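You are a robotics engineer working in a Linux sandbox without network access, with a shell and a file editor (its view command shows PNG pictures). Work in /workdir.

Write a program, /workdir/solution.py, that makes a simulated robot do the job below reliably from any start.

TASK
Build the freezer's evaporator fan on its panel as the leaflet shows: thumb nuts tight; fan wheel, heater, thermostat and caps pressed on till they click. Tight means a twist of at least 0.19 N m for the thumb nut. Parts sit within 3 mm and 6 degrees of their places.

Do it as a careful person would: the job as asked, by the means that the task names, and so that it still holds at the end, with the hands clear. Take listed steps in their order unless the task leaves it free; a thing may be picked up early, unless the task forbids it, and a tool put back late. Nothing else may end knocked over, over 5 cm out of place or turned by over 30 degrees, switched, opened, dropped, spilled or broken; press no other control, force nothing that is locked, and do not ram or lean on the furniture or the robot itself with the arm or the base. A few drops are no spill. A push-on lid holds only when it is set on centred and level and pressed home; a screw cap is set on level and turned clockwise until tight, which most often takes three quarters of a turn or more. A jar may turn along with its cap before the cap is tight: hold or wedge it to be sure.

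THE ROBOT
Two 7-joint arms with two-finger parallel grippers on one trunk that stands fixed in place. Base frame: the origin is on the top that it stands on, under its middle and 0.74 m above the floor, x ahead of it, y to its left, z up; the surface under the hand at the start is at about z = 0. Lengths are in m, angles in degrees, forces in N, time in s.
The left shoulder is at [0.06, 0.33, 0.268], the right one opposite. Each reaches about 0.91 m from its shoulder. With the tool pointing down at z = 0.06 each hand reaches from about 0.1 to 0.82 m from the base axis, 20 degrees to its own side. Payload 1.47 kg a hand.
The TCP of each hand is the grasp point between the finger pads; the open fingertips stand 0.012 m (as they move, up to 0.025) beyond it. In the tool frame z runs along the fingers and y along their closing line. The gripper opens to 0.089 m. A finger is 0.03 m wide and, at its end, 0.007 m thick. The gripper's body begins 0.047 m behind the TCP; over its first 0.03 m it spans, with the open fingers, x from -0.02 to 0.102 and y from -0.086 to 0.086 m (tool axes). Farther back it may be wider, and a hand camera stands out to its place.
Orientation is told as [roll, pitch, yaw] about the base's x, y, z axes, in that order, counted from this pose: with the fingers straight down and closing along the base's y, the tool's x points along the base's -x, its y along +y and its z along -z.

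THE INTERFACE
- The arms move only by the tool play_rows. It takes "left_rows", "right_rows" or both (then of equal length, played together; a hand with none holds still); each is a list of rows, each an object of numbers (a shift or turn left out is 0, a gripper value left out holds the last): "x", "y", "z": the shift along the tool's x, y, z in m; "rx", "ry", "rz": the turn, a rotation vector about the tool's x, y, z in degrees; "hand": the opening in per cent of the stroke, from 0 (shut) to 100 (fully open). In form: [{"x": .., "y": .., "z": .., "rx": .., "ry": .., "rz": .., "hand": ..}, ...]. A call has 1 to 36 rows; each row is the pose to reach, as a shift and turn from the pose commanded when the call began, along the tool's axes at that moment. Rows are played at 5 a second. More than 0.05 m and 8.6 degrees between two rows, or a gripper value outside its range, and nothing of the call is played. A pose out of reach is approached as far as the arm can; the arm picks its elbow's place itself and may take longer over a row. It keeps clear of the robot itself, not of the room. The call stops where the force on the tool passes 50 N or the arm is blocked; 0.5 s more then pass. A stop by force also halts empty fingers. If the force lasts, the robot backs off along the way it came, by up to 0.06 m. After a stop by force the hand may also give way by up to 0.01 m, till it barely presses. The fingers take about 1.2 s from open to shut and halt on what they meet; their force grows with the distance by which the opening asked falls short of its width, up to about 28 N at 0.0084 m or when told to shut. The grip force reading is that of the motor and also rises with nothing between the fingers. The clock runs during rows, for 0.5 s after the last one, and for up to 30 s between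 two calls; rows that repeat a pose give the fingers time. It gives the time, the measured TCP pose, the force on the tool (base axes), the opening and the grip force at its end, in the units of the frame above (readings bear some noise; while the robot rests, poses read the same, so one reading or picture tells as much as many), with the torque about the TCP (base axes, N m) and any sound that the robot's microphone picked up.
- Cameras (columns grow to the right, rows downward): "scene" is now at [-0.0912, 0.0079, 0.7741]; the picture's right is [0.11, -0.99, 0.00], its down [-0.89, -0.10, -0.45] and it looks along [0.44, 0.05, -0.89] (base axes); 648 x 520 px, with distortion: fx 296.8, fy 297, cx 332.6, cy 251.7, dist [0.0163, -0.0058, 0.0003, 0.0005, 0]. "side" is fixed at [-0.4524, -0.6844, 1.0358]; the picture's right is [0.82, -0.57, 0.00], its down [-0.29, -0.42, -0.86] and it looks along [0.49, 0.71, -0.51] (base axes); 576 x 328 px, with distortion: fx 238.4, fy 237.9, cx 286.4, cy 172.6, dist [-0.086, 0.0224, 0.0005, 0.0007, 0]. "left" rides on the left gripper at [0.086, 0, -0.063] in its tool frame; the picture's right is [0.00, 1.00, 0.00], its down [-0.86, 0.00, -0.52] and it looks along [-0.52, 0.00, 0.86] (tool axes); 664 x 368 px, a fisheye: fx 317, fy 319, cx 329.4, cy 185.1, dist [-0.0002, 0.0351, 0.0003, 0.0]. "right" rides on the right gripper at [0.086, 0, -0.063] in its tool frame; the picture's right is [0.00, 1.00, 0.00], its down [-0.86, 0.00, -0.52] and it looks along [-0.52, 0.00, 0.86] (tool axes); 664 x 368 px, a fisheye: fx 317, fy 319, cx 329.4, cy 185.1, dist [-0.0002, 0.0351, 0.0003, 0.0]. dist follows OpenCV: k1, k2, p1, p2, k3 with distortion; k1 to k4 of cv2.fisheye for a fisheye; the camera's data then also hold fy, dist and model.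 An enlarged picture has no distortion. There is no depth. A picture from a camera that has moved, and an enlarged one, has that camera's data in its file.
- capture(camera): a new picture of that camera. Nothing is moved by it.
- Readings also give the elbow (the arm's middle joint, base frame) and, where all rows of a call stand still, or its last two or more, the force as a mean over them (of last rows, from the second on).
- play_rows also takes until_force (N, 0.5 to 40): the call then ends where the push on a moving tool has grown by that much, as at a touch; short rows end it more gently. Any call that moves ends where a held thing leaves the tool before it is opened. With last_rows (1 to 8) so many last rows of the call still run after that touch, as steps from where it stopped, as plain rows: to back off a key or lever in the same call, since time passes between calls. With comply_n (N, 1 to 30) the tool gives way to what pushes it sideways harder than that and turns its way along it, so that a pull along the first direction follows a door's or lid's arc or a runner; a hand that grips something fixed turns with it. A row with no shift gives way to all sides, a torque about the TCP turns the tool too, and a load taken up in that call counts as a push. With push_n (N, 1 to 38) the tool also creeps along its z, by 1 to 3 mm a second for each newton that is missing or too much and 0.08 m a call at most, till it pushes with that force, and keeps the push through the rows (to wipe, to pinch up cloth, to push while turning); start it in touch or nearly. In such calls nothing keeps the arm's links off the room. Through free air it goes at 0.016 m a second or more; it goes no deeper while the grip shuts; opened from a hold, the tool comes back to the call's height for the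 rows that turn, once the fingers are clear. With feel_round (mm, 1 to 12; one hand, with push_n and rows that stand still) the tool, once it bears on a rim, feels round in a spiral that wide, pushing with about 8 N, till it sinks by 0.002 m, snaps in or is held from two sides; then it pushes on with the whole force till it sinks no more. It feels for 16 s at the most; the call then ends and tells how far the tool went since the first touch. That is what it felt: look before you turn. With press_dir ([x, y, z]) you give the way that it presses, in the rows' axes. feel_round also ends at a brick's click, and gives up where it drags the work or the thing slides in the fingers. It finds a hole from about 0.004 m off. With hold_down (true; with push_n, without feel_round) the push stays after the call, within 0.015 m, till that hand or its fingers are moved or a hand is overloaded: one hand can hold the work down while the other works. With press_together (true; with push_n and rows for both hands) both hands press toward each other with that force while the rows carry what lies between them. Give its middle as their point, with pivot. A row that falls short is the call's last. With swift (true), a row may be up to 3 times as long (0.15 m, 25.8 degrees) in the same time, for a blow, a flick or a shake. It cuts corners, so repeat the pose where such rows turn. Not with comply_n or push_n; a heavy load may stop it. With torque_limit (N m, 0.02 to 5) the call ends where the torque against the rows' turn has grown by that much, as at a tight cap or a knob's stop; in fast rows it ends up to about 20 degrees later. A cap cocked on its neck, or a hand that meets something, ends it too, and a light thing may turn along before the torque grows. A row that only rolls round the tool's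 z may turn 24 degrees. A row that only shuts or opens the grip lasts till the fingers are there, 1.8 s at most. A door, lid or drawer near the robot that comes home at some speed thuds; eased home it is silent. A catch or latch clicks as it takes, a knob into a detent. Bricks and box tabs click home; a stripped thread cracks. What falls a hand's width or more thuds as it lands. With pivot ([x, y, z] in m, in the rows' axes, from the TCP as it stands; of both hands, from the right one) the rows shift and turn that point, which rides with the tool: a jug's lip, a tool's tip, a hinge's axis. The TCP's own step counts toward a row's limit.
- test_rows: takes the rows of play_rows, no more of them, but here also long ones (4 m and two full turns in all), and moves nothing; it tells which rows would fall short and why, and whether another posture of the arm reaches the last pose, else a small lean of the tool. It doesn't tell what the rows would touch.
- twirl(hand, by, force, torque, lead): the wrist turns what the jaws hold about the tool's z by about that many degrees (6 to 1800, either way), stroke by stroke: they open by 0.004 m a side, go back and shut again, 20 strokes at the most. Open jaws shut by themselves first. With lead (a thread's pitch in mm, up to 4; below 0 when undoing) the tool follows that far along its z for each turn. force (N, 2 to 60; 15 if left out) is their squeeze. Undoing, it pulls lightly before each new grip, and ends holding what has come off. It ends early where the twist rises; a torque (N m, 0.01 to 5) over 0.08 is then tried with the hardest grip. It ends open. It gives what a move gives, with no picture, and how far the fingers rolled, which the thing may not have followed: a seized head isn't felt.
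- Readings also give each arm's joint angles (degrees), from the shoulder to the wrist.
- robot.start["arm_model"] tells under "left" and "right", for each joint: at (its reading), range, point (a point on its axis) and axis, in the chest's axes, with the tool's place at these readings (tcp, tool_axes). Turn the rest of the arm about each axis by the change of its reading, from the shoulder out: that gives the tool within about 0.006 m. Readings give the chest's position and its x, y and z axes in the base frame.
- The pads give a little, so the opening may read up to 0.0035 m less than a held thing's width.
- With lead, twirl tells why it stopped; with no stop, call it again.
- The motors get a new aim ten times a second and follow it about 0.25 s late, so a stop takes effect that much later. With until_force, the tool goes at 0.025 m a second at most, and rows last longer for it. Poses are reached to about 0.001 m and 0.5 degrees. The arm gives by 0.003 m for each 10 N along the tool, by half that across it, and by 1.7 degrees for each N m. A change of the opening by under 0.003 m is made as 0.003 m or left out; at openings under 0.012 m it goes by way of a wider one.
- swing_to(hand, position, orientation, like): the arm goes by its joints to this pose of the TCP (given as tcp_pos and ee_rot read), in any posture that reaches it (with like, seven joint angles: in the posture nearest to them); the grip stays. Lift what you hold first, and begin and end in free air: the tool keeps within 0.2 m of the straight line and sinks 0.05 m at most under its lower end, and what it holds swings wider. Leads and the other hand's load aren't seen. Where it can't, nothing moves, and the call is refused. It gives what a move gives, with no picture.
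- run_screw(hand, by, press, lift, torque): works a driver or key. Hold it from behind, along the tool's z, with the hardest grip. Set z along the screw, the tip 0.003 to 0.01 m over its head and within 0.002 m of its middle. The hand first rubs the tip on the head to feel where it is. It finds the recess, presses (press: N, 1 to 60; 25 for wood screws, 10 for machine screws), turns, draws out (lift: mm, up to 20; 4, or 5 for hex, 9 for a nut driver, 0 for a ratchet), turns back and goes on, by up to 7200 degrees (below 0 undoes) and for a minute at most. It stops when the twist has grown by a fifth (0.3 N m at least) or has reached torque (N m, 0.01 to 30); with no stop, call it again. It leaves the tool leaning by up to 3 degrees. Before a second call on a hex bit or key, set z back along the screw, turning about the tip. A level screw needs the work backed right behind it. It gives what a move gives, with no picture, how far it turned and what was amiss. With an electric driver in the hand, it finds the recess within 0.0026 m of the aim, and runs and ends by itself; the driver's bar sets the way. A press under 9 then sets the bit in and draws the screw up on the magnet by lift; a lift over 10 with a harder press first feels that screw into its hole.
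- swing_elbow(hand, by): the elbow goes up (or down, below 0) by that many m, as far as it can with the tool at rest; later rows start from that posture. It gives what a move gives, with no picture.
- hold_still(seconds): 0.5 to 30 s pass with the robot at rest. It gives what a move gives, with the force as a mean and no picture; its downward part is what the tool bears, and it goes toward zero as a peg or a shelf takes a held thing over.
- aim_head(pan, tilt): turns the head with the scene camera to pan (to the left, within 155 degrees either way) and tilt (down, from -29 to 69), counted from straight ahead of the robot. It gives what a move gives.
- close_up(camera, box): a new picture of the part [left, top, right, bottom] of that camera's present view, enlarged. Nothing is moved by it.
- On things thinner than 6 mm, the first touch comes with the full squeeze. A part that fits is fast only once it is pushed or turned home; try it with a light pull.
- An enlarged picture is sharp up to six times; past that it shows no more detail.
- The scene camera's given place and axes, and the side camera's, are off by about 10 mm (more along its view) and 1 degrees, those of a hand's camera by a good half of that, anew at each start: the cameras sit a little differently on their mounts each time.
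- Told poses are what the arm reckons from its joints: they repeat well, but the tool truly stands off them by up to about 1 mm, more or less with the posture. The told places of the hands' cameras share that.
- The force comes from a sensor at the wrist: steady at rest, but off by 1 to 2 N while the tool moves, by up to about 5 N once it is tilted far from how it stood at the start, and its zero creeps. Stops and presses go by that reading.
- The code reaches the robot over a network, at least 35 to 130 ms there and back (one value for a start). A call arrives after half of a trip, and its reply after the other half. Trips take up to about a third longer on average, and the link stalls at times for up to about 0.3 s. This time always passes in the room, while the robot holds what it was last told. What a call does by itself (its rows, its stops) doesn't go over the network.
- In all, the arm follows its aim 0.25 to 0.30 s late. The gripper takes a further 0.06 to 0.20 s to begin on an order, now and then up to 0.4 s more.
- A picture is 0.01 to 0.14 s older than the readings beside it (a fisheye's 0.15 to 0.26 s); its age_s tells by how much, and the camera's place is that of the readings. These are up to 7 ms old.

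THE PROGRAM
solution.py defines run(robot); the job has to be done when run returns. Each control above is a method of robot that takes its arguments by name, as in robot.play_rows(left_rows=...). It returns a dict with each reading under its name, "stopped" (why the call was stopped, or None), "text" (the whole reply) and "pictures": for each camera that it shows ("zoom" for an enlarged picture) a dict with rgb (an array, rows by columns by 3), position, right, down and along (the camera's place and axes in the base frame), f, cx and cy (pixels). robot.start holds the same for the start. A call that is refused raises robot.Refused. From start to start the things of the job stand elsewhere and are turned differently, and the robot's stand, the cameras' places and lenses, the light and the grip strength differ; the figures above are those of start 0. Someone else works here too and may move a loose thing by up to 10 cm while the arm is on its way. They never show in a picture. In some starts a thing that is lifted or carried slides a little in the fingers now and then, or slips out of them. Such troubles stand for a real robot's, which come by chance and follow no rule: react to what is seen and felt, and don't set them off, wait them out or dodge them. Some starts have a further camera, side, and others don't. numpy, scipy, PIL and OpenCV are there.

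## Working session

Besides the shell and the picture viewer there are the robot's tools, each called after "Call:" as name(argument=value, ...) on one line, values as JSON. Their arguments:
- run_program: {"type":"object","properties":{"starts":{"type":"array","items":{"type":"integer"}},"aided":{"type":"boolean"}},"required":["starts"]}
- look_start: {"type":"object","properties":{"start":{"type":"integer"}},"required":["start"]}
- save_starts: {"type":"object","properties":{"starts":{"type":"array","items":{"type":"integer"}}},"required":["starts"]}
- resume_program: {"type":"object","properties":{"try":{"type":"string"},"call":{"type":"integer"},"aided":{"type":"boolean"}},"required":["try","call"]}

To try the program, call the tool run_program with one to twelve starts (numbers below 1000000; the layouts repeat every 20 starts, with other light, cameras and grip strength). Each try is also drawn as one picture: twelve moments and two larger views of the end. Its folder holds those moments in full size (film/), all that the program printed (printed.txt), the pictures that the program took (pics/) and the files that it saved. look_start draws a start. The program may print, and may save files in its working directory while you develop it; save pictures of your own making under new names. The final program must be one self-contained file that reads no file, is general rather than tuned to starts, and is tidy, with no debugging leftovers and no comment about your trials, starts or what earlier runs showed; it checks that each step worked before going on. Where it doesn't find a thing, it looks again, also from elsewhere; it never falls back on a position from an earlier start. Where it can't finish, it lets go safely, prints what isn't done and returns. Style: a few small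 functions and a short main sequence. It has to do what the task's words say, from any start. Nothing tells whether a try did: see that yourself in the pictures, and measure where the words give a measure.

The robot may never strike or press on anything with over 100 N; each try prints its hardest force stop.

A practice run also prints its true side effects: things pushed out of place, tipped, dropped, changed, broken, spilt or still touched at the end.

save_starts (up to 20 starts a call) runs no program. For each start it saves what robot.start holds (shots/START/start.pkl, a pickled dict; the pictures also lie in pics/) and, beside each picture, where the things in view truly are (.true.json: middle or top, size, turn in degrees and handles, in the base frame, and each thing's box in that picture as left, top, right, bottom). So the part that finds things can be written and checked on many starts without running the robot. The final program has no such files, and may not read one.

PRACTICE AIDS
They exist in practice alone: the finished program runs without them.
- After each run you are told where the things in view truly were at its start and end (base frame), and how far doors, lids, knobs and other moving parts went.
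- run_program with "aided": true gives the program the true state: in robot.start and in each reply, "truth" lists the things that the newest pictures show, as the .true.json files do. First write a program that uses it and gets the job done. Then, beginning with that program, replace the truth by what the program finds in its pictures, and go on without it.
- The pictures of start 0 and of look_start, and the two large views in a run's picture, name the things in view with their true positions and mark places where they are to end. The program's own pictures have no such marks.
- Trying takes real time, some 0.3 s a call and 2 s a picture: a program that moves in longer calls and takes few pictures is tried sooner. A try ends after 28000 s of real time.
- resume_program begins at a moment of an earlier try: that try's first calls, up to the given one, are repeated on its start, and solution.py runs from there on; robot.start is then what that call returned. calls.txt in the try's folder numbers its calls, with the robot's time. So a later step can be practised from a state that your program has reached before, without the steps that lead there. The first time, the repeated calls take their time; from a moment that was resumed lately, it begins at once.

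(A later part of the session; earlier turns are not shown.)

View /workdir/viz/m0.png

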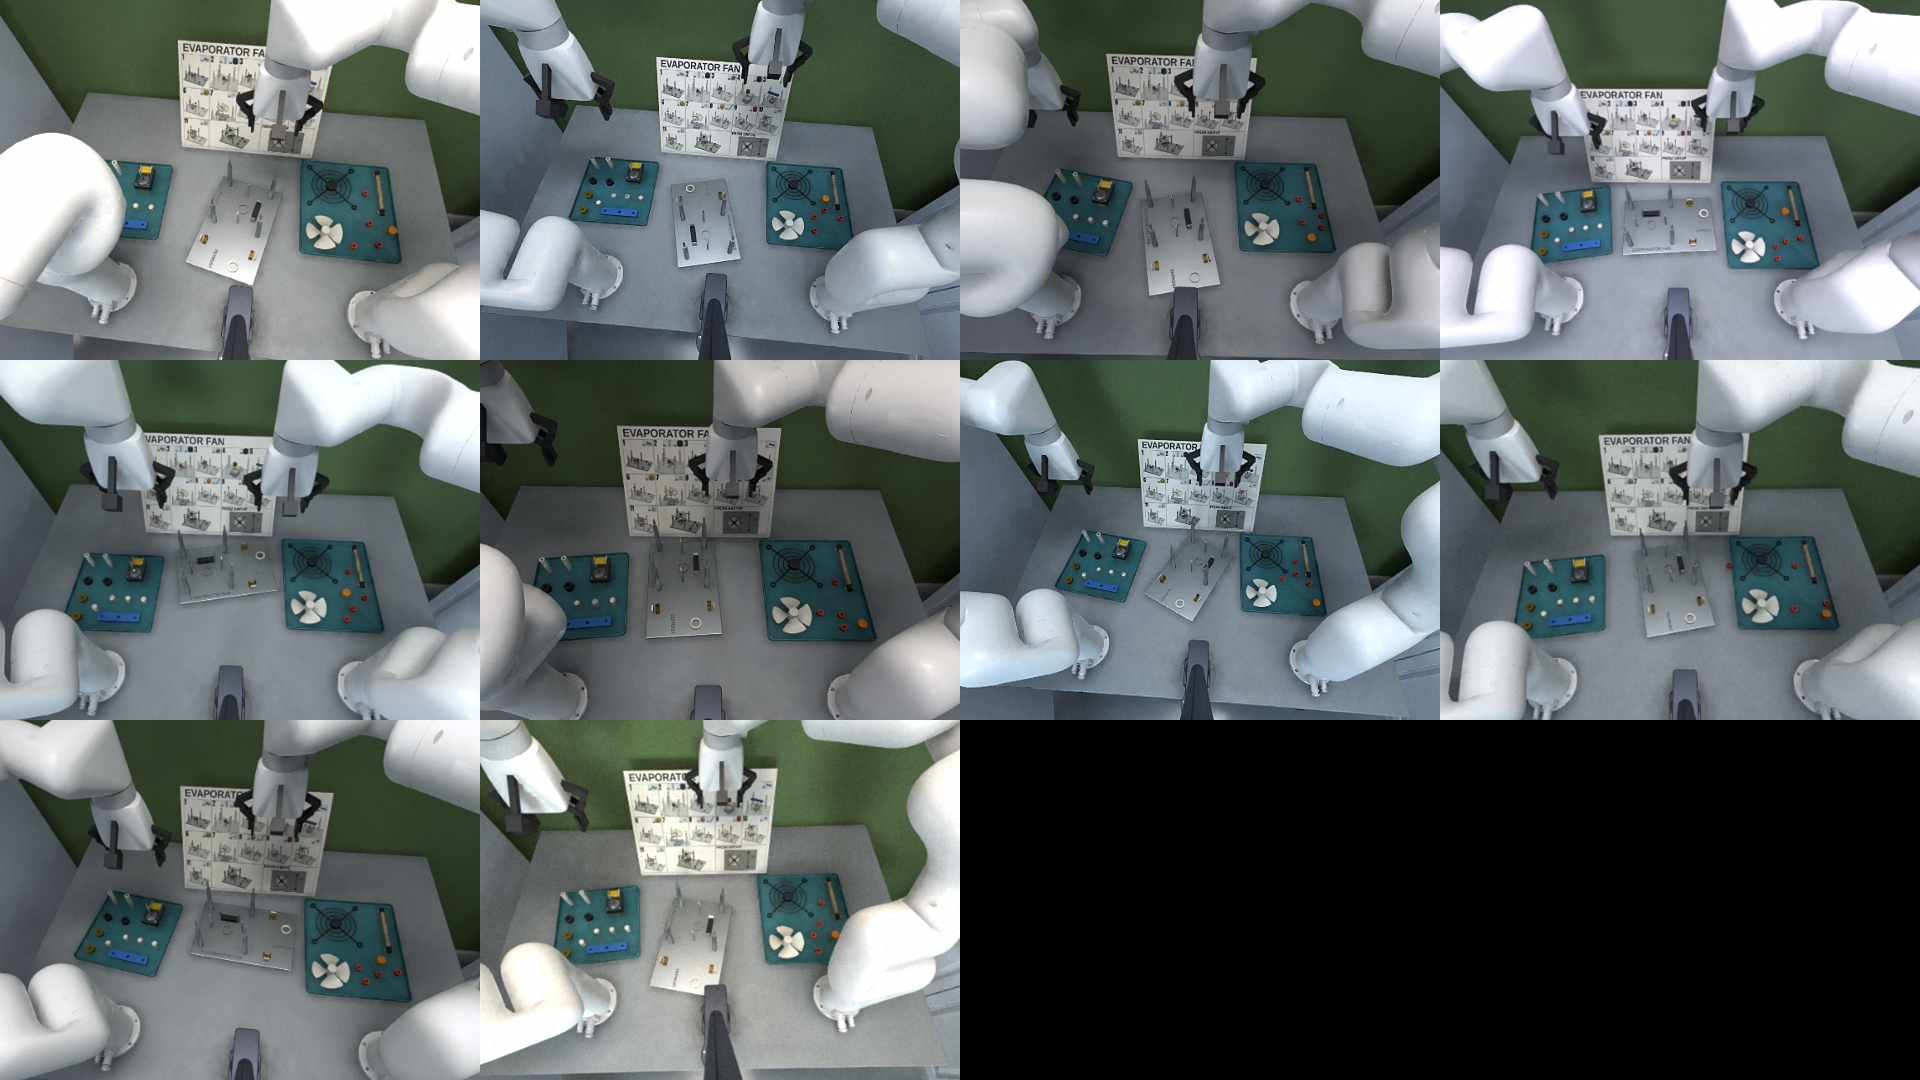

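View /workdir/viz/m1.png

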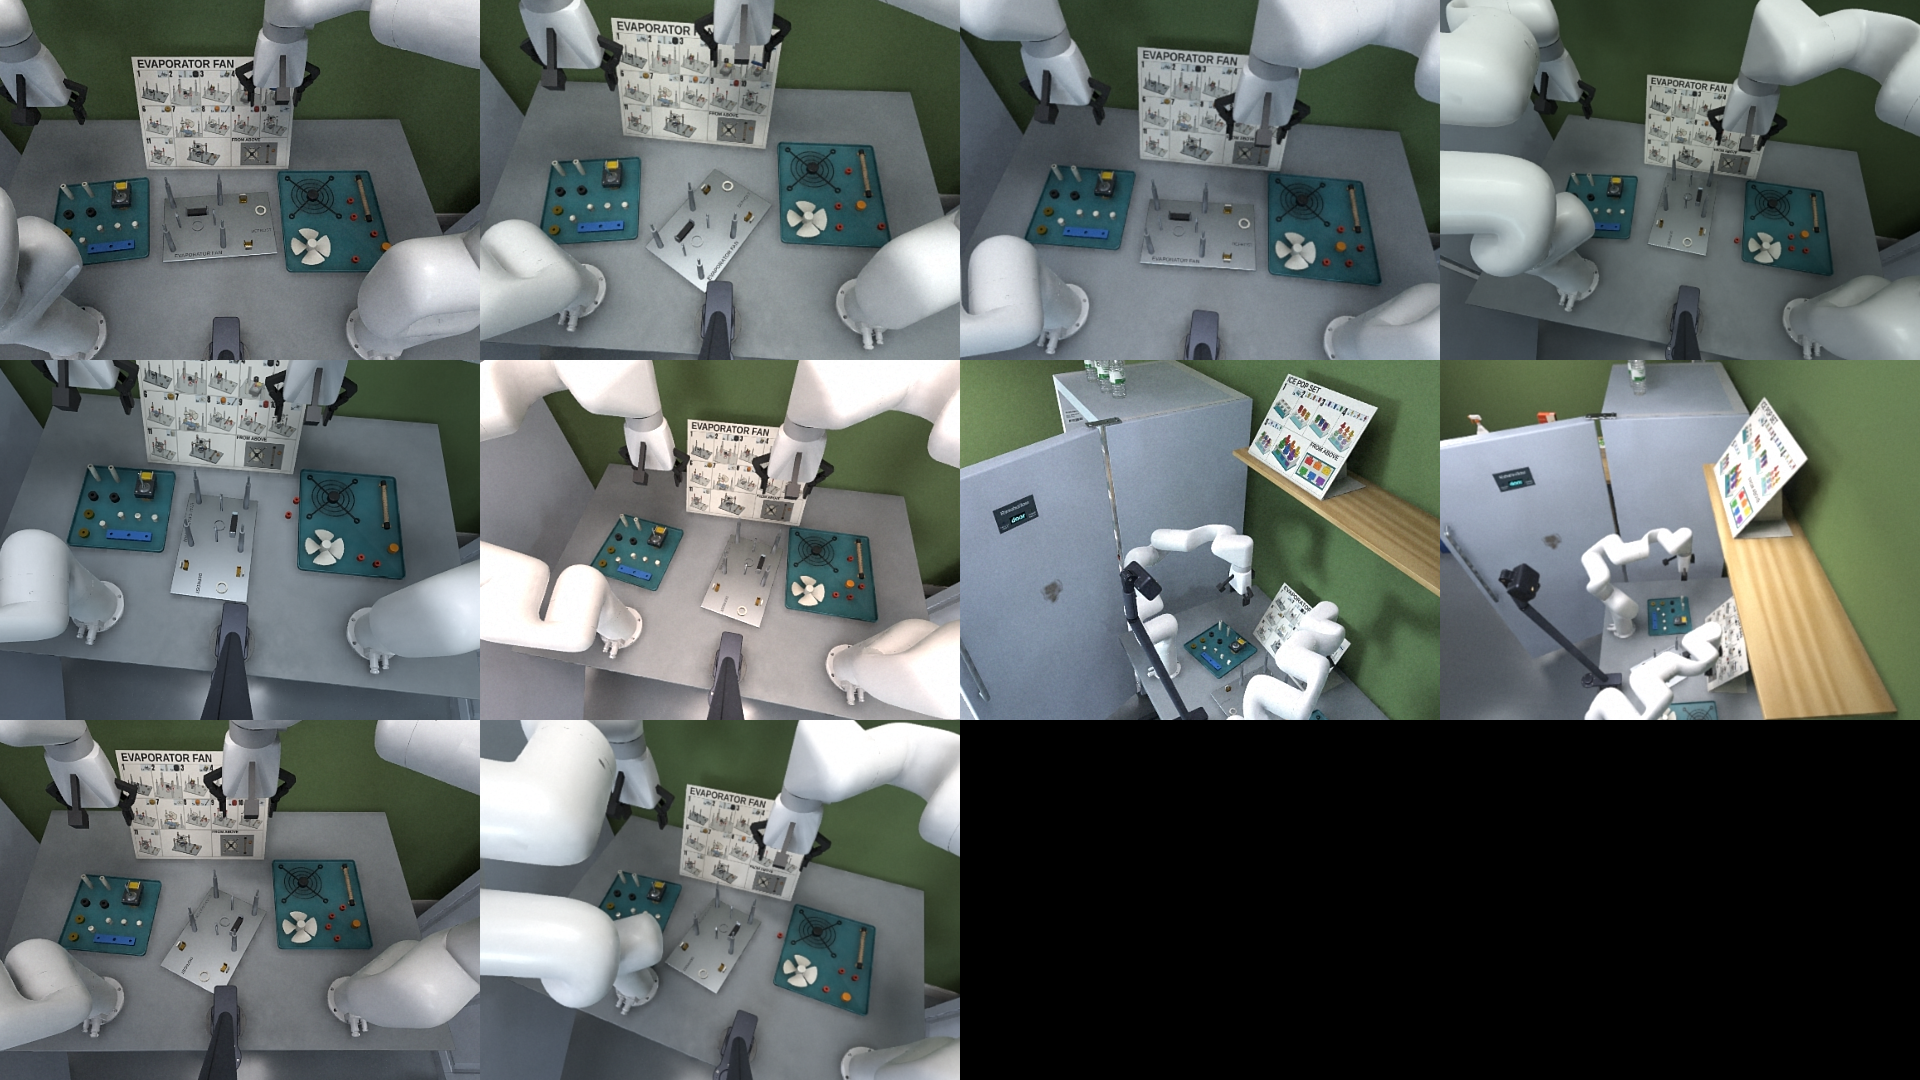

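```bash
cd /workdir; python3 -c "
import pickle,json,glob,numpy as np
np.set_printoptions(precision=3,suppress=True)
for i in range(20):
    s=pickle.load(open(f'shots/{i}/start.pkl','rb'))
    print(i,list(s['pictures']),'L',s['left_tcp_pos'],s['left_ee_rot'],'R',s['right_tcp_pos'],s['right_ee_rot'],s.get('head pan, tilt'),s['chest position'])
    print('   ',s['left_joint angles'],s['right_joint angles'], s['pictures']['scene']['position'], [ (c,p['f'],p['rgb'].shape[:2],p.get('model')) for c,p in s['pictures'].items()])
"
python3 -c "
import json,glob
for i in range(20):
    T={}
    for f in glob.glob(f'shots/{i}/pics/*.true.json'):
        for t in json.load(open(f))['things']:
            T[(t['name'],tuple(t['centre']))]=t
    print(i)
    for n in sorted(set(k[0] for k in T)):
        print('   ',n,[(t['centre'][:2],t['yaw']) for k,t in T.items() if k[0]==n]) if n in ('fan panel','fan motor','fan guard') or i in (1,) else None
    print('   ',sorted(set(k[0] for k in T))) if i<3 else None
"
```

```text
0 ['scene', 'right', 'left', 'side'] L [0.1386, 0.6128, 0.336] [0.0, 0.0, 0.1] R [0.3899, -0.0365, 0.2796] [0.0, 0.0, 0.0] [6.6, 63.5] [-0.0, 0.0001, 0.268]
    [-77.3, -36.2, 2.0, 131.1, 1.2, 85.0, 104.2] [37.3, -7.0, 4.2, 116.1, 0.5, 70.9, -138.8] [-0.091  0.008  0.774] [('scene', 296.8, (520, 648), 'radial'), ('right', 317.0, (368, 664), 'fisheye'), ('left', 317.0, (368, 664), 'fisheye'), ('side', 238.4, (328, 576), 'radial')]
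1 ['scene', 'right', 'left', 'side'] L [0.3387, 0.3143, 0.3563] [-0.1, 0.0, -0.1] R [0.4927, -0.0771, 0.3535] [-0.1, 0.0, -0.1] [5.2, 63.3] [-0.0002, 0.0001, 0.2679]
    [89.9, -69.2, -38.5, 124.4, -39.4, 113.6, -124.3] [10.7, 5.1, 21.0, 90.6, -1.9, 84.6, -148.2] [-0.091  0.006  0.774] [('scene', 258.4, (520, 648), 'radial'), ('right', 317.0, (368, 664), 'fisheye'), ('left', 317.0, (368, 664), 'fisheye'), ('side', 335.0, (328, 576), 'radial')]
2 ['scene', 'right', 'left', 'side'] L [0.4246, 0.3238, 0.2677] [0.0, 0.0, 0.1] R [0.3873, -0.0553, 0.3401] [-0.1, 0.1, 0.1] [-1.1, 61.4] [0.0, -0.0, 0.268]
    [-57.8, -34.9, 47.5, 130.5, 25.8, 76.2, 157.6] [77.7, -12.1, -33.5, 109.1, -6.7, 81.3, -134.2] [-0.088 -0.001  0.777] [('scene', 292.3, (520, 648), 'radial'), ('right', 317.0, (368, 664), 'fisheye'), ('left', 317.0, (368, 664), 'fisheye'), ('side', 281.7, (328, 576), 'radial')]
3 ['scene', 'right', 'left', 'side'] L [0.388, 0.2523, 0.2858] [0.3, -0.3, -0.1] R [0.4488, -0.1128, 0.2828] [-0.1, -0.1, 0.1] [0.4, 61.2] [-0.0, -0.0, 0.2681]
    [79.7, -47.6, -47.3, 131.4, -33.4, 86.0, -134.0] [32.6, -6.4, -3.2, 114.9, -0.5, 71.4, -150.5] [-0.087  0.001  0.777] [('scene', 264.9, (520, 648), 'radial'), ('right', 317.0, (368, 664), 'fisheye'), ('left', 317.0, (368, 664), 'fisheye'), ('side', 209.8, (328, 576), 'radial')]
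4 ['scene', 'right', 'left', 'side'] L [0.3357, 0.2025, 0.3503] [0.0, -0.1, -0.1] R [0.3804, -0.0948, 0.3048] [0.0, 0.0, -0.1] [2.4, 58.6] [0.0002, -0.0, 0.268]
    [67.7, -40.5, -28.3, 126.5, -18.0, 90.4, -134.8] [46.2, -16.0, -8.7, 120.6, -2.4, 75.3, -141.5] [-0.084  0.003  0.78 ] [('scene', 296.1, (520, 648), 'radial'), ('right', 317.0, (368, 664), 'fisheye'), ('left', 317.0, (368, 664), 'fisheye'), ('side', 194.7, (328, 576), 'radial')]
5 ['scene', 'right', 'left', 'side'] L [0.4449, 0.3574, 0.3528] [0.1, 0.0, 0.0] R [0.4612, -0.0422, 0.2622] [-0.1, 0.0, 0.0] [-0.7, 58.8] [0.0001, -0.0001, 0.2679]
    [-60.7, -27.1, 43.6, 113.8, 18.3, 86.7, 158.5] [26.8, 3.5, 9.1, 107.2, -0.6, 69.4, -143.9] [-0.084 -0.001  0.78 ] [('scene', 324.1, (520, 648), 'radial'), ('right', 317.0, (368, 664), 'fisheye'), ('left', 317.0, (368, 664), 'fisheye'), ('side', 220.6, (328, 576), 'radial')]
6 ['scene', 'right', 'left', 'side'] L [0.4295, 0.3783, 0.2793] [0.0, 0.0, 0.0] R [0.4619, -0.0271, 0.2997] [0.0, 0.0, 0.0] [4.0, 60.4] [0.0, 0.0, 0.2681]
    [58.0, -37.1, -51.4, 127.2, -28.7, 79.5, -161.3] [27.7, 4.7, 9.7, 99.6, -0.8, 75.8, -142.4] [-0.087  0.005  0.778] [('scene', 256.3, (520, 648), 'radial'), ('right', 317.0, (368, 664), 'fisheye'), ('left', 317.0, (368, 664), 'fisheye'), ('side', 203.5, (328, 576), 'radial')]
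7 ['scene', 'right', 'left', 'side'] L [0.3946, 0.3328, 0.328] [0.0, 0.0, 0.0] R [0.3884, -0.0546, 0.3146] [0.0, -0.1, 0.0] [0.1, 59.2] [0.0002, -0.0, 0.2681]
    [75.7, -53.5, -47.1, 123.9, -36.4, 97.1, -142.1] [35.9, -9.9, 3.8, 113.4, 0.6, 76.5, -140.5] [-0.085  0.     0.779] [('scene', 298.7, (520, 648), 'radial'), ('right', 317.0, (368, 664), 'fisheye'), ('left', 317.0, (368, 664), 'fisheye'), ('side', 193.4, (328, 576), 'radial')]
8 ['scene', 'right', 'left', 'side'] L [0.3771, 0.2681, 0.2923] [0.0, 0.0, -0.1] R [0.4619, -0.0247, 0.3203] [0.2, 0.0, 0.0] [6.2, 59.2] [0.0002, 0.0001, 0.2681]
    [49.5, -36.3, -29.5, 134.0, -17.3, 79.1, -151.7] [27.9, 5.0, 9.8, 95.9, -0.7, 79.1, -142.2] [-0.085  0.008  0.779] [('scene', 300.6, (520, 648), 'radial'), ('right', 317.0, (368, 664), 'fisheye'), ('left', 317.0, (368, 664), 'fisheye'), ('side', 318.5, (328, 576), 'radial')]
9 ['scene', 'right', 'left', 'side'] L [0.3453, 0.3083, 0.3516] [-0.1, 0.0, 0.0] R [0.523, -0.0222, 0.2513] [0.0, 0.0, 0.0] [-0.8, 65.8] [-0.0001, 0.0001, 0.268]
    [55.4, -47.1, -31.2, 127.9, -22.3, 94.4, -148.7] [11.8, 17.4, 25.6, 92.8, -7.8, 71.6, -141.1] [-0.094 -0.001  0.771] [('scene', 272.3, (520, 648), 'radial'), ('right', 317.0, (368, 664), 'fisheye'), ('left', 317.0, (368, 664), 'fisheye'), ('side', 195.8, (328, 576), 'radial')]
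10 ['scene', 'right', 'left', 'side'] L [0.4534, 0.356, 0.2776] [0.0, 0.0, 0.0] R [0.5063, -0.1063, 0.2789] [0.0, 0.0, 0.0] [0.2, 59.5] [-0.0002, 0.0002, 0.268]
    [-57.8, -24.6, 46.0, 124.7, 18.2, 73.7, 160.2] [5.5, 4.4, 22.0, 103.6, -1.7, 72.3, -152.1] [-0.085  0.     0.779] [('scene', 325.1, (520, 648), 'radial'), ('right', 317.0, (368, 664), 'fisheye'), ('left', 317.0, (368, 664), 'fisheye'), ('side', 226.4, (328, 576), 'radial')]
11 ['scene', 'right', 'left', 'side'] L [0.3791, 0.2648, 0.339] [0.1, 0.1, -0.2] R [0.4615, -0.019, 0.3296] [-0.2, -0.2, 0.3] [3.1, 64.7] [0.0001, -0.0002, 0.2678]
    [39.3, -32.1, -20.3, 126.0, -10.7, 84.8, -157.3] [26.4, 5.8, 12.3, 93.4, -1.6, 80.9, -141.5] [-0.092  0.004  0.773] [('scene', 329.0, (520, 648), 'radial'), ('right', 317.0, (368, 664), 'fisheye'), ('left', 317.0, (368, 664), 'fisheye'), ('side', 279.2, (328, 576), 'radial')]
12 ['scene', 'right', 'left', 'side'] L [0.3944, 0.3056, 0.2944] [0.1, 0.1, 0.0] R [0.3868, -0.0623, 0.2921] [0.0, -0.1, -0.1] [5.7, 60.4] [-0.0, -0.0001, 0.2679]
    [63.0, -42.4, -43.0, 130.7, -27.6, 83.9, -148.4] [37.3, -10.9, 1.9, 118.0, 0.3, 72.8, -140.9] [-0.087  0.007  0.778] [('scene', 319.4, (520, 648), 'radial'), ('right', 317.0, (368, 664), 'fisheye'), ('left', 317.0, (368, 664), 'fisheye'), ('side', 195.0, (328, 576), 'radial')]
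13 ['scene', 'right', 'left', 'side'] L [0.4249, 0.385, 0.3107] [0.1, -0.1, 0.0] R [0.3871, -0.0611, 0.3173] [0.0, -0.1, -0.1] [10.3, 60.4] [-0.0001, -0.0, 0.268]
    [-50.6, -26.9, 33.8, 124.2, 14.8, 78.9, 157.4] [37.8, -10.9, 1.5, 113.9, 0.3, 76.9, -140.7] [-0.087  0.013  0.778] [('scene', 260.4, (520, 648), 'radial'), ('right', 317.0, (368, 664), 'fisheye'), ('left', 317.0, (368, 664), 'fisheye'), ('side', 192.2, (328, 576), 'radial')]
14 ['scene', 'right', 'left', 'side'] L [0.3691, 0.2796, 0.3165] [-0.2, 0.1, 0.3] R [0.452, -0.0996, 0.2514] [0.1, -0.1, 0.0] [5.8, 68.8] [-0.0001, -0.0001, 0.268]
    [73.1, -50.2, -41.6, 129.8, -30.5, 91.8, -137.4] [26.1, -3.7, 4.3, 117.3, 0.3, 66.4, -149.9] [-0.099  0.006  0.768] [('scene', 312.8, (520, 648), 'radial'), ('right', 317.0, (368, 664), 'fisheye'), ('left', 317.0, (368, 664), 'fisheye'), ('side', 296.5, (328, 576), 'radial')]
15 ['scene', 'right', 'left', 'side'] L [0.3929, 0.2461, 0.2888] [0.1, -0.2, 0.1] R [0.3853, -0.0713, 0.3066] [0.0, -0.1, 0.0] [10.0, 62.6] [-0.0, -0.0001, 0.2681]
    [80.0, -45.5, -47.6, 130.1, -32.1, 85.2, -134.4] [41.0, -12.4, -2.2, 117.1, -0.6, 75.2, -141.1] [-0.09   0.012  0.775] [('scene', 259.3, (520, 648), 'radial'), ('right', 317.0, (368, 664), 'fisheye'), ('left', 317.0, (368, 664), 'fisheye'), ('side', 275.8, (328, 576), 'radial')]
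16 ['scene', 'right', 'left', 'side'] L [0.3785, 0.2661, 0.3531] [0.0, -0.1, 0.0] R [0.4812, -0.0987, 0.2671] [0.0, 0.0, 0.0] None [0.0001, 0.0001, 0.268]
    [82.4, -49.9, -42.9, 121.5, -31.9, 98.0, -133.5] [24.2, 0.8, 4.6, 109.5, -0.1, 69.7, -151.2] [-0.402 -0.832  1.556] [('scene', 436.3, (520, 648), 'radial'), ('right', 317.0, (368, 664), 'fisheye'), ('left', 317.0, (368, 664), 'fisheye'), ('side', 251.3, (328, 576), 'radial')]
17 ['scene', 'right', 'left', 'side'] L [0.4006, 0.4696, 0.3066] [0.0, 0.0, 0.0] R [0.4622, -0.019, 0.2575] [0.0, 0.0, 0.0] None [0.0001, -0.0001, 0.268]
    [-44.6, -23.0, 18.5, 125.3, 7.3, 76.7, 150.8] [20.7, 6.7, 17.9, 104.4, -2.2, 69.2, -140.7] [ 0.294 -0.583  1.51 ] [('scene', 305.0, (520, 648), 'radial'), ('right', 317.0, (368, 664), 'fisheye'), ('left', 317.0, (368, 664), 'fisheye'), ('side', 281.8, (328, 576), 'radial')]
18 ['scene', 'right', 'left', 'side'] L [0.3864, 0.2542, 0.3114] [0.0, 0.0, -0.1] R [0.3882, -0.0461, 0.3335] [-0.1, 0.1, 0.0] [-0.6, 64.9] [-0.0001, -0.0, 0.268]
    [51.3, -33.3, -29.1, 129.2, -15.7, 81.0, -151.2] [37.0, -8.7, 3.5, 109.0, 0.5, 79.8, -139.6] [-0.093 -0.001  0.772] [('scene', 292.0, (520, 648), 'radial'), ('right', 317.0, (368, 664), 'fisheye'), ('left', 317.0, (368, 664), 'fisheye'), ('side', 251.1, (328, 576), 'radial')]
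19 ['scene', 'right', 'left', 'side'] L [0.3663, 0.3779, 0.3534] [0.1, 0.0, 0.0] R [0.3898, 0.0381, 0.3146] [0.0, -0.1, 0.1] [19.6, 61.0] [-0.0, 0.0001, 0.2682]
    [-39.4, -35.6, 21.1, 125.6, 12.0, 88.2, 157.6] [43.8, 2.8, 4.5, 99.4, -0.3, 77.7, -131.7] [-0.091  0.024  0.777] [('scene', 266.0, (520, 648), 'radial'), ('right', 317.0, (368, 664), 'fisheye'), ('left', 317.0, (368, 664), 'fisheye'), ('side', 195.7, (328, 576), 'radial')]
0
    fan guard [([0.426, -0.24], -90.0)]
    fan motor [([0.379, 0.318], -89.0)]
    fan panel [([0.262, 0.03], 167.0)]
    ['evaporator fan wheel', 'fan guard', 'fan motor', 'fan panel', 'long spacer', 'motor bush', 'motor strap', 'push cap', 'red grommet', 'thumb nut']
1
    evaporator fan wheel [([0.27, -0.214], -90.0)]
    fan guard [([0.426, -0.24], -90.0)]
    fan motor [([0.41, 0.303], -90.0)]
    fan panel [([0.266, 0.055], 13.0)]
    long spacer [([0.435, 0.449], -90.0), ([0.435, 0.394], -90.0)]
    motor bush [([0.375, 0.446], -90.0), ([0.375, 0.388], -90.0)]
    motor strap [([0.266, 0.327], -90.0)]
    push cap [([0.32, 0.358], -90.0)]
    red grommet [([0.31, -0.384], 134.0), ([0.334, -0.336], 144.0), ([0.259, -0.298], -132.0), ([0.307, -0.3], -101.0)]
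    thumb nut [([0.317, 0.443], -90.0), ([0.261, 0.442], -90.0)]
    ['evaporator fan wheel', 'fan guard', 'fan motor', 'fan panel', 'long spacer', 'motor bush', 'motor strap', 'push cap', 'red grommet', 'thumb nut']
2
    fan guard [([0.426, -0.24], -90.0)]
    fan motor [([0.37, 0.255], -101.0)]
    fan panel [([0.232, 0.028], -170.0)]
    ['evaporator fan wheel', 'fan guard', 'fan motor', 'fan panel', 'long spacer', 'motor bush', 'motor strap', 'push cap', 'red grommet', 'thumb nut']
3
    fan guard [([0.376, -0.24], -90.0)]
    fan motor [([0.367, 0.298], -81.0)]
    fan panel [([0.294, 0.031], -87.0)]
4
    fan guard [([0.426, -0.24], -90.0)]
    fan motor [([0.359, 0.294], -90.0)]
    fan panel [([0.384, 0.032], -78.0)]
5
    fan guard [([0.426, -0.24], -90.0)]
    fan motor [([0.391, 0.293], -84.0)]
    fan panel [([0.356, 0.07], -176.0)]
6
    fan guard [([0.424, -0.224], -90.0)]
    fan motor [([0.397, 0.291], -98.0)]
    fan panel [([0.326, 0.041], 153.0)]
7
    fan guard [([0.426, -0.24], -90.0)]
    fan motor [([0.373, 0.308], -83.0)]
    fan panel [([0.337, 0.034], -169.0)]
8
    fan guard [([0.426, -0.24], -90.0)]
    fan motor [([0.4, 0.306], -99.0)]
    fan panel [([0.368, 0.026], -95.0)]
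9
    fan guard [([0.376, -0.24], -90.0)]
    fan motor [([0.359, 0.304], -84.0)]
    fan panel [([0.222, 0.06], 169.0)]
10
    fan guard [([0.426, -0.24], -90.0)]
    fan motor [([0.419, 0.288], -83.0)]
    fan panel [([0.335, 0.023], -86.0)]
11
    fan guard [([0.426, -0.24], -90.0)]
    fan motor [([0.369, 0.304], -83.0)]
    fan panel [([0.24, 0.032], -34.0)]
12
    fan guard [([0.426, -0.24], -90.0)]
    fan motor [([0.405, 0.307], -88.0)]
    fan panel [([0.295, 0.033], -87.0)]
13
    fan guard [([0.426, -0.24], -90.0)]
    fan motor [([0.384, 0.305], -82.0)]
    fan panel [([0.346, 0.053], 178.0)]
14
    fan guard [([0.426, -0.24], -90.0)]
    fan motor [([0.397, 0.273], -89.0)]
    fan panel [([0.25, 0.065], 178.0)]
15
    fan guard [([0.426, -0.24], -90.0)]
    fan motor [([0.38, 0.301], -99.0)]
    fan panel [([0.286, -0.011], 169.0)]
16
    fan guard [([0.426, -0.24], -90.0)]
    fan motor [([0.398, 0.277], -77.0)]
    fan panel [([0.314, 0.035], -177.0)]
17
    fan guard [([0.426, -0.19], -90.0)]
    fan motor [([0.377, 0.346], -89.0)]
    fan panel [([0.27, 0.07], -152.0)]
18
    fan guard [([0.426, -0.24], -90.0)]
    fan motor [([0.371, 0.279], -96.0)]
    fan panel [([0.238, 0.031], 152.0)]
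19
    fan guard [([0.426, -0.14], -90.0)]
    fan motor [([0.378, 0.418], -85.0)]
    fan panel [([0.276, 0.163], 169.0)]
```

```bash
cd /workdir; mkdir -p dev; cat > dev/base.py <<'EOF'
import numpy as np, cv2, pickle
from scipy.spatial.transform import Rotation as Rot
R0 = np.diag([-1.0, 1.0, -1.0])
def rpy(r): return Rot.from_euler('xyz', r, degrees=True).as_matrix() @ R0
class Dev:
    def __init__(s, robot):
        s.r = robot; s.last = robot.start; s.n = 0; s.log = []
    def pose(s, h): return np.array(s.last[h+'_tcp_pos']), rpy(s.last[h+'_ee_rot'])
    def rows(s, h, p, R, hand=None, step=0.04, turn=8.0, minrows=1):
        p0, Ra = s.pose(h)
        d = Ra.T @ (np.array(p) - p0); w = Rot.from_matrix(Ra.T @ R).as_rotvec(degrees=True)
        n = max(minrows, int(np.ceil(np.linalg.norm(d)/step)), int(np.ceil(np.linalg.norm(w)/turn)))
        out = []
        for k in range(1, n+1):
            row = dict(zip(('x','y','z','rx','ry','rz'), map(float, np.r_[d, w]*k/n)))
            if hand is not None: row['hand'] = hand
            out.append(row)
        return out
    def go(s, h, p, e, hand=None, **kw):
        s.last = s.r.play_rows(**{h+'_rows': s.rows(h, p, rpy(e), hand)}, **kw)
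        print('go', h, p, e, '->', s.last[h+'_tcp_pos'], s.last[h+'_ee_rot'], s.last['stopped'], s.last[h+'_joint angles'], list(s.last.get('pictures', {})))
        return s.last
    def keep(s, tag, rep, cam):
        pic = rep['pictures'][cam]
        cv2.imwrite(f'{tag}.png', pic['rgb'][..., ::-1])
        pickle.dump((pic, {k: v for k, v in s.last.items() if k != 'pictures'}), open(f'{tag}.pkl', 'wb'))
        return pic
    def snap(s, tag, cam): return s.keep(tag, s.r.capture(camera=cam), cam)
    def zoom(s, tag, cam, box): return s.keep(tag, s.r.close_up(camera=cam, box=[int(b) for b in box]), 'zoom')
EOF
cat dev/base.py > solution.py; cat >> solution.py <<'EOF'
def run(robot):
    d = Dev(robot)
    r = d.go('right', [0.36, -0.25, 0.30], [0, 0, 0])
    print(r['text'])
    d.go('left', [0.36, 0.33, 0.30], [0, 0, 0])
    d.snap('scene', 'scene')
    r = robot.close_up(camera='scene', box=[230, 120, 390, 230]); print(r['text']); print({k: v for k, v in r['pictures']['zoom'].items() if k != 'rgb'}, r['pictures']['zoom']['rgb'].shape, list(r))
    d.go('right', [0.42, 0.03, 0.25], [0, -20, 0])
    d.snap('leaf', 'right')
    for i, x in enumerate((130, 260, 390)):
        for j, y in enumerate((20, 130, 240)):
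            d.zoom(f'leaf_{i}{j}', 'right', [x, y, x+150, y+125])
EOF
```

```text
(no output)
```

Call:
run_program(starts=[3])

```text
start 3: the program ran to its end; ended at 9 s after 15 calls; force stops 0; side effects: none; picture: runs/002_start3/film.png
truly, at the start (base frame, m): fan panel middle [0.294, 0.031, 0.073], turned -87.0 degrees; motor bush middle [0.312, 0.434, 0.011], turned -81.0 degrees; motor bush middle [0.321, 0.377, 0.011], turned -81.0 degrees; fan motor middle [0.367, 0.298, 0.053], turned -81.0 degrees; long spacer middle [0.371, 0.445, 0.032], turned -81.0 degrees; long spacer middle [0.379, 0.39, 0.032], turned -81.0 degrees; motor strap middle [0.221, 0.301, 0.009], turned -81.0 degrees; fan guard middle [0.376, -0.24, 0.012], turned -90.0 degrees; red grommet middle [0.251, -0.379, 0.01], turned -62.0 degrees; red grommet middle [0.238, -0.332, 0.01], turned -115.0 degrees; red grommet middle [0.221, -0.298, 0.01], turned -90.0 degrees; red grommet middle [0.184, -0.296, 0.01], turned 157.0 degrees; thumb nut middle [0.255, 0.422, 0.011], turned -81.0 degrees; thumb nut middle [0.2, 0.414, 0.011], turned -81.0 degrees; evaporator fan wheel middle [0.22, -0.214, 0.019], turned -90.0 degrees; push cap middle [0.271, 0.339, 0.014], turned -81.0 degrees
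truly, at the end (base frame, m): fan panel middle [0.294, 0.031, 0.073], turned -87.0 degrees; motor bush middle [0.312, 0.434, 0.011], turned -81.0 degrees; motor bush middle [0.321, 0.377, 0.011], turned -81.0 degrees; fan motor middle [0.367, 0.298, 0.053], turned -81.0 degrees; long spacer middle [0.371, 0.445, 0.032], turned -81.0 degrees; long spacer middle [0.379, 0.39, 0.032], turned -81.0 degrees; motor strap middle [0.221, 0.301, 0.009], turned -81.0 degrees; fan guard middle [0.376, -0.24, 0.012], turned -90.0 degrees; red grommet middle [0.251, -0.379, 0.01], turned -62.0 degrees; red grommet middle [0.238, -0.332, 0.01], turned -115.0 degrees; red grommet middle [0.221, -0.298, 0.01], turned -90.0 degrees; red grommet middle [0.184, -0.296, 0.01], turned 157.0 degrees; thumb nut middle [0.255, 0.422, 0.011], turned -81.0 degrees; thumb nut middle [0.2, 0.414, 0.011], turned -81.0 degrees; evaporator fan wheel middle [0.22, -0.214, 0.019], turned -90.0 degrees; push cap middle [0.271, 0.339, 0.014], turned -81.0 degrees
go right [0.36, -0.25, 0.3] [0, 0, 0] -> [0.3598, -0.2496, 0.3] [-0.2, -0.1, 0.1] None [27.3, -33.8, -9.3, 135.2, -5.5, 78.3, -159.4] []
time: 2.5
left_tcp_pos: [0.388, 0.2521, 0.2858]
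left_ee_rot: [0.3, -0.3, -0.1]
left_contact_force: [-0.2, -0.2, 0.0]
left_torque: [0.03, -0.03, 0.0]
left_finger_gap: 0.0888
left_grip_force: 0.2
left_joint angles: [79.7, -47.6, -47.3, 131.4, -33.4, 85.9, -134.0]
left_elbow: [0.064, 0.5258, 0.4919]
right_tcp_pos: [0.3598, -0.2496, 0.3]
right_ee_rot: [-0.2, -0.1, 0.1]
right_contact_force: [-0.1, 0.0, 0.1]
right_torque: [0.0, -0.01, 0.0]
right_finger_gap: 0.0888
right_grip_force: 0.0
right_joint angles: [27.3, -33.8, -9.3, 135.2, -5.5, 78.3, -159.4]
right_elbow: [-0.043, -0.3929, 0.54]
right joints allow a turn about the tool's z of: [360.0, -90.0]
chest position: [-0.0, -0.0, 0.2681]
chest axes: [[1.0, 0.0, 0.0], [0.0, 1.0, 0.0], [0.0, 0.0, 1.0]]
head pan, tilt: [0.4, 61.2]
go left [0.36, 0.33, 0.3] [0, 0, 0] -> [0.3598, 0.3307, 0.3002] [0.1, 0.0, -0.1] None [69.3, -58.2, -43.2, 133.5, -35.8, 95.0, -140.7] []
4.05 times; it has an f, cx and cy of its own
{'position': array([-8.740e-02,  6.000e-04,  7.769e-01]), 'right': array([ 0.0075, -1.    ,  0.    ]), 'down': array([-0.8761, -0.0066, -0.482 ]), 'along': array([ 0.482 ,  0.0036, -0.8761]), 'f': 1074.1, 'cx': 415.3, 'cy': 569.8, 'age_s': 0.045} (520, 648, 3) ['stopped', 'text', '4.05 times; it has an f, cx and cy of its own', 'pictures']
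go right [0.42, 0.03, 0.25] [0, -20, 0] -> [0.4206, 0.0285, 0.2514] [0.2, -19.9, -0.3] None [34.9, -2.5, 15.1, 120.4, -18.8, 50.4, -119.1] []
```

```bash
cd /workdir; ls -R runs/002_start3 | head -80; cat runs/002_start3/calls.txt
```

```text
runs/002_start3:
calls.txt
film
film.png
leaf.pkl
leaf.png
leaf_00.pkl
leaf_00.png
leaf_01.pkl
leaf_01.png
leaf_02.pkl
leaf_02.png
leaf_10.pkl
leaf_10.png
leaf_11.pkl
leaf_11.png
leaf_12.pkl
leaf_12.png
leaf_20.pkl
leaf_20.png
leaf_21.pkl
leaf_21.png
leaf_22.pkl
leaf_22.png
pics
printed.txt
scene.pkl
scene.png
solution.py

runs/002_start3/film:
00_0s.png
01_0s.png
02_0s.png
03_4s.png
04_4s.png
05_4s.png
06_4s.png
07_4s.png
08_4s.png
09_9s.png
10_9s.png
11_9s.png

runs/002_start3/pics:
000_left.json
000_left.png
000_right.json
000_right.png
000_scene.json
000_scene.png
000_side.json
000_side.png
003_scene.json
003_scene.png
004_zoom.json
004_zoom.png
006_right.json
006_right.png
007_zoom.json
007_zoom.png
008_zoom.json
008_zoom.png
009_zoom.json
009_zoom.png
010_zoom.json
010_zoom.png
011_zoom.json
011_zoom.png
012_zoom.json
012_zoom.png
013_zoom.json
013_zoom.png
014_zoom.json
014_zoom.png
015_zoom.json
015_zoom.png
1 2.5 s play_rows
2 3.8 s play_rows
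3 3.9 s capture
4 4.0 s close_up
5 7.2 s play_rows
6 7.3 s capture
7 7.5 s close_up
8 7.6 s close_up
9 7.8 s close_up
10 7.9 s close_up
11 8.1 s close_up
12 8.2 s close_up
13 8.4 s close_up
14 8.5 s close_up
15 8.7 s close_up
```

View /workdir/runs/002_start3/film.png

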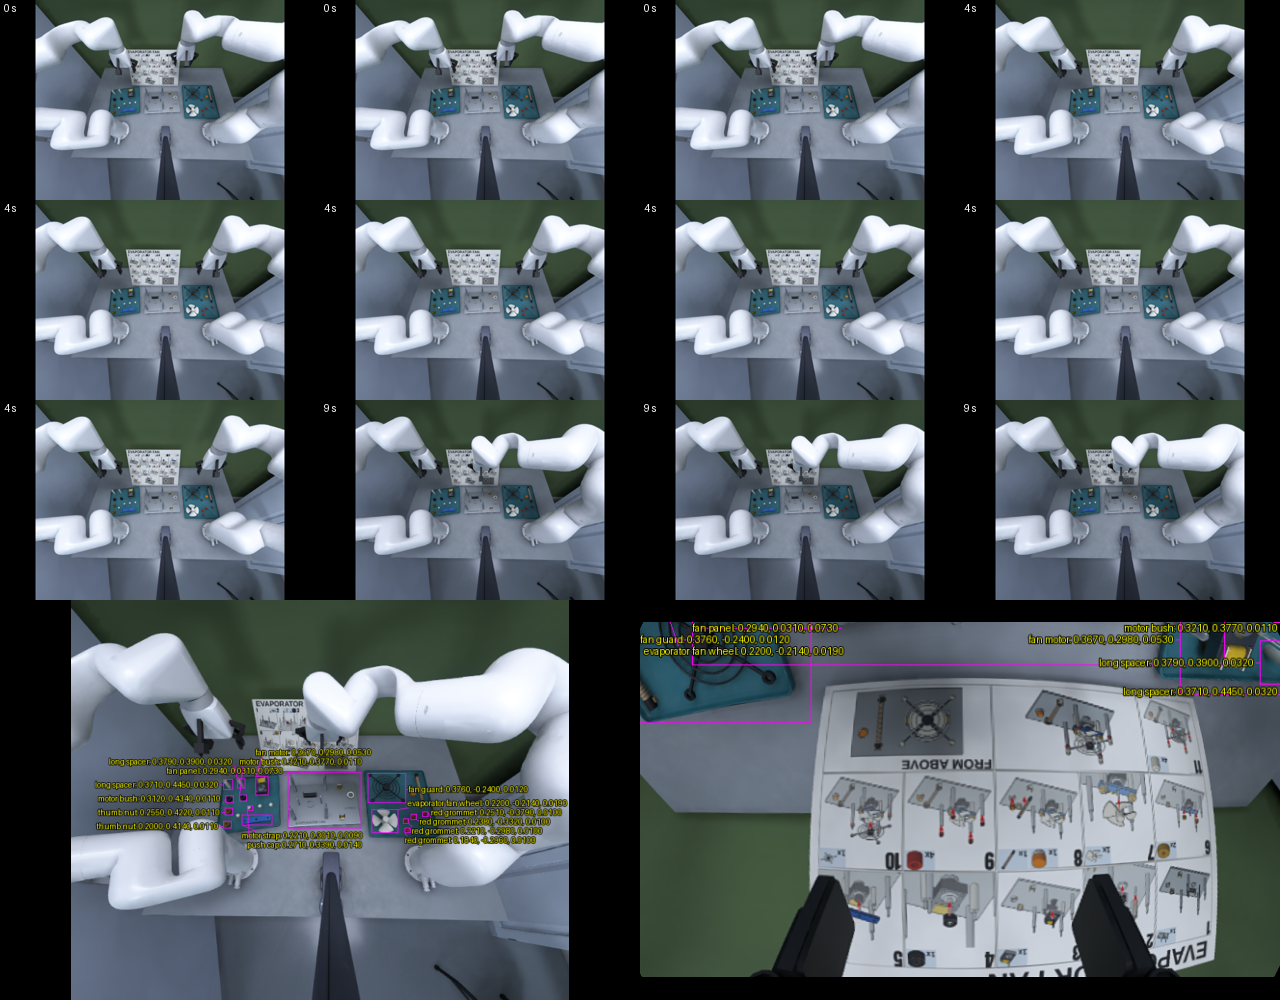

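```bash
cd /workdir; cat dev/base.py > solution.py; cat >> solution.py <<'EOF'
def run(robot):
    d = Dev(robot)
    r = d.go('right', [0.36, -0.25, 0.30], [0, 0, 0])
    d.go('left', [0.36, 0.33, 0.30], [0, 0, 0])
    d.go('right', [0.36, 0.03, 0.30], [0, -35, 0], hand=100)
    d.snap('leaf', 'right')
    for i, x in enumerate((170, 280, 390)):
        for j, y in enumerate((0, 60, 120, 180)):
            d.zoom(f'leaf_{i}{j}', 'right', [x, y, x+125, y+70])
EOF
```

```text
(no output)
```

Call:
run_program(starts=[3])

```text
start 3: the program ran to its end; ended at 7 s after 16 calls; force stops 0; side effects: none; picture: runs/003_start3/film.png
truly, at the start (base frame, m): fan panel middle [0.294, 0.031, 0.073], turned -87.0 degrees; motor bush middle [0.312, 0.434, 0.011], turned -81.0 degrees; motor bush middle [0.321, 0.377, 0.011], turned -81.0 degrees; fan motor middle [0.367, 0.298, 0.053], turned -81.0 degrees; long spacer middle [0.371, 0.445, 0.032], turned -81.0 degrees; long spacer middle [0.379, 0.39, 0.032], turned -81.0 degrees; motor strap middle [0.221, 0.301, 0.009], turned -81.0 degrees; fan guard middle [0.376, -0.24, 0.012], turned -90.0 degrees; red grommet middle [0.251, -0.379, 0.01], turned -62.0 degrees; red grommet middle [0.238, -0.332, 0.01], turned -115.0 degrees; red grommet middle [0.221, -0.298, 0.01], turned -90.0 degrees; red grommet middle [0.184, -0.296, 0.01], turned 157.0 degrees; thumb nut middle [0.255, 0.422, 0.011], turned -81.0 degrees; thumb nut middle [0.2, 0.414, 0.011], turned -81.0 degrees; evaporator fan wheel middle [0.22, -0.214, 0.019], turned -90.0 degrees; push cap middle [0.271, 0.339, 0.014], turned -81.0 degrees
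truly, at the end (base frame, m): fan panel middle [0.294, 0.031, 0.073], turned -87.0 degrees; motor bush middle [0.312, 0.434, 0.011], turned -81.0 degrees; motor bush middle [0.321, 0.377, 0.011], turned -81.0 degrees; fan motor middle [0.367, 0.298, 0.053], turned -81.0 degrees; long spacer middle [0.371, 0.445, 0.032], turned -81.0 degrees; long spacer middle [0.379, 0.39, 0.032], turned -81.0 degrees; motor strap middle [0.221, 0.301, 0.009], turned -81.0 degrees; fan guard middle [0.376, -0.24, 0.012], turned -90.0 degrees; red grommet middle [0.251, -0.379, 0.01], turned -62.0 degrees; red grommet middle [0.238, -0.332, 0.01], turned -115.0 degrees; red grommet middle [0.221, -0.298, 0.01], turned -90.0 degrees; red grommet middle [0.184, -0.296, 0.01], turned 157.0 degrees; thumb nut middle [0.255, 0.422, 0.011], turned -81.0 degrees; thumb nut middle [0.2, 0.414, 0.011], turned -81.0 degrees; evaporator fan wheel middle [0.22, -0.214, 0.019], turned -90.0 degrees; push cap middle [0.271, 0.339, 0.014], turned -81.0 degrees
go right [0.36, -0.25, 0.3] [0, 0, 0] -> [0.3595, -0.2503, 0.2997] [-0.1, -0.1, 0.0] None [27.3, -34.0, -9.4, 135.3, -5.5, 78.2, -159.4] []
go left [0.36, 0.33, 0.3] [0, 0, 0] -> [0.3598, 0.3303, 0.3002] [0.1, 0.0, -0.1] None [69.3, -58.1, -43.2, 133.5, -35.8, 94.9, -140.7] []
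go right [0.36, 0.03, 0.3] [0, -35, 0] -> [0.3603, 0.0303, 0.3013] [0.4, -34.9, -0.4] None [27.2, -17.7, 31.3, 129.6, -26.9, 49.5, -106.2] []
```

View /workdir/runs/002_start3/pics/004_zoom.png

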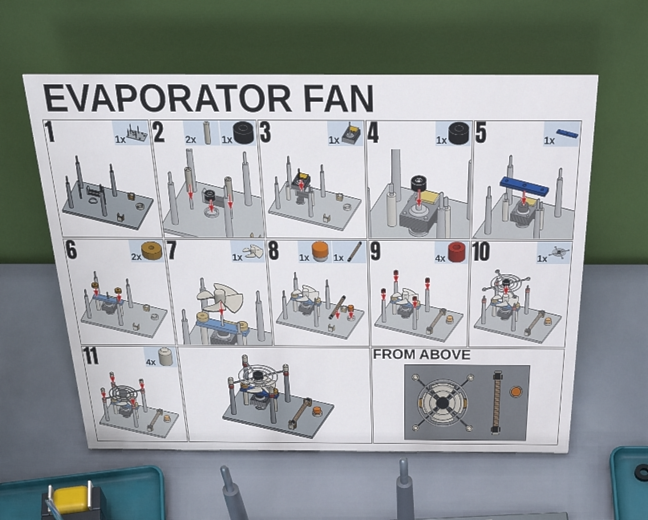

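```bash
cd /workdir; python3 -c "
import cv2,numpy as np
d='runs/003_start3/'
for k,js in enumerate(((3,2),(1,0))):
    cv2.imwrite(f'viz/leaf{k}.png',np.vstack([np.hstack([cv2.imread(d+f'leaf_{i}{j}.png')[::-1,::-1] for i in (2,1,0)]) for j in js]))
"
```

```text
(no output)
```

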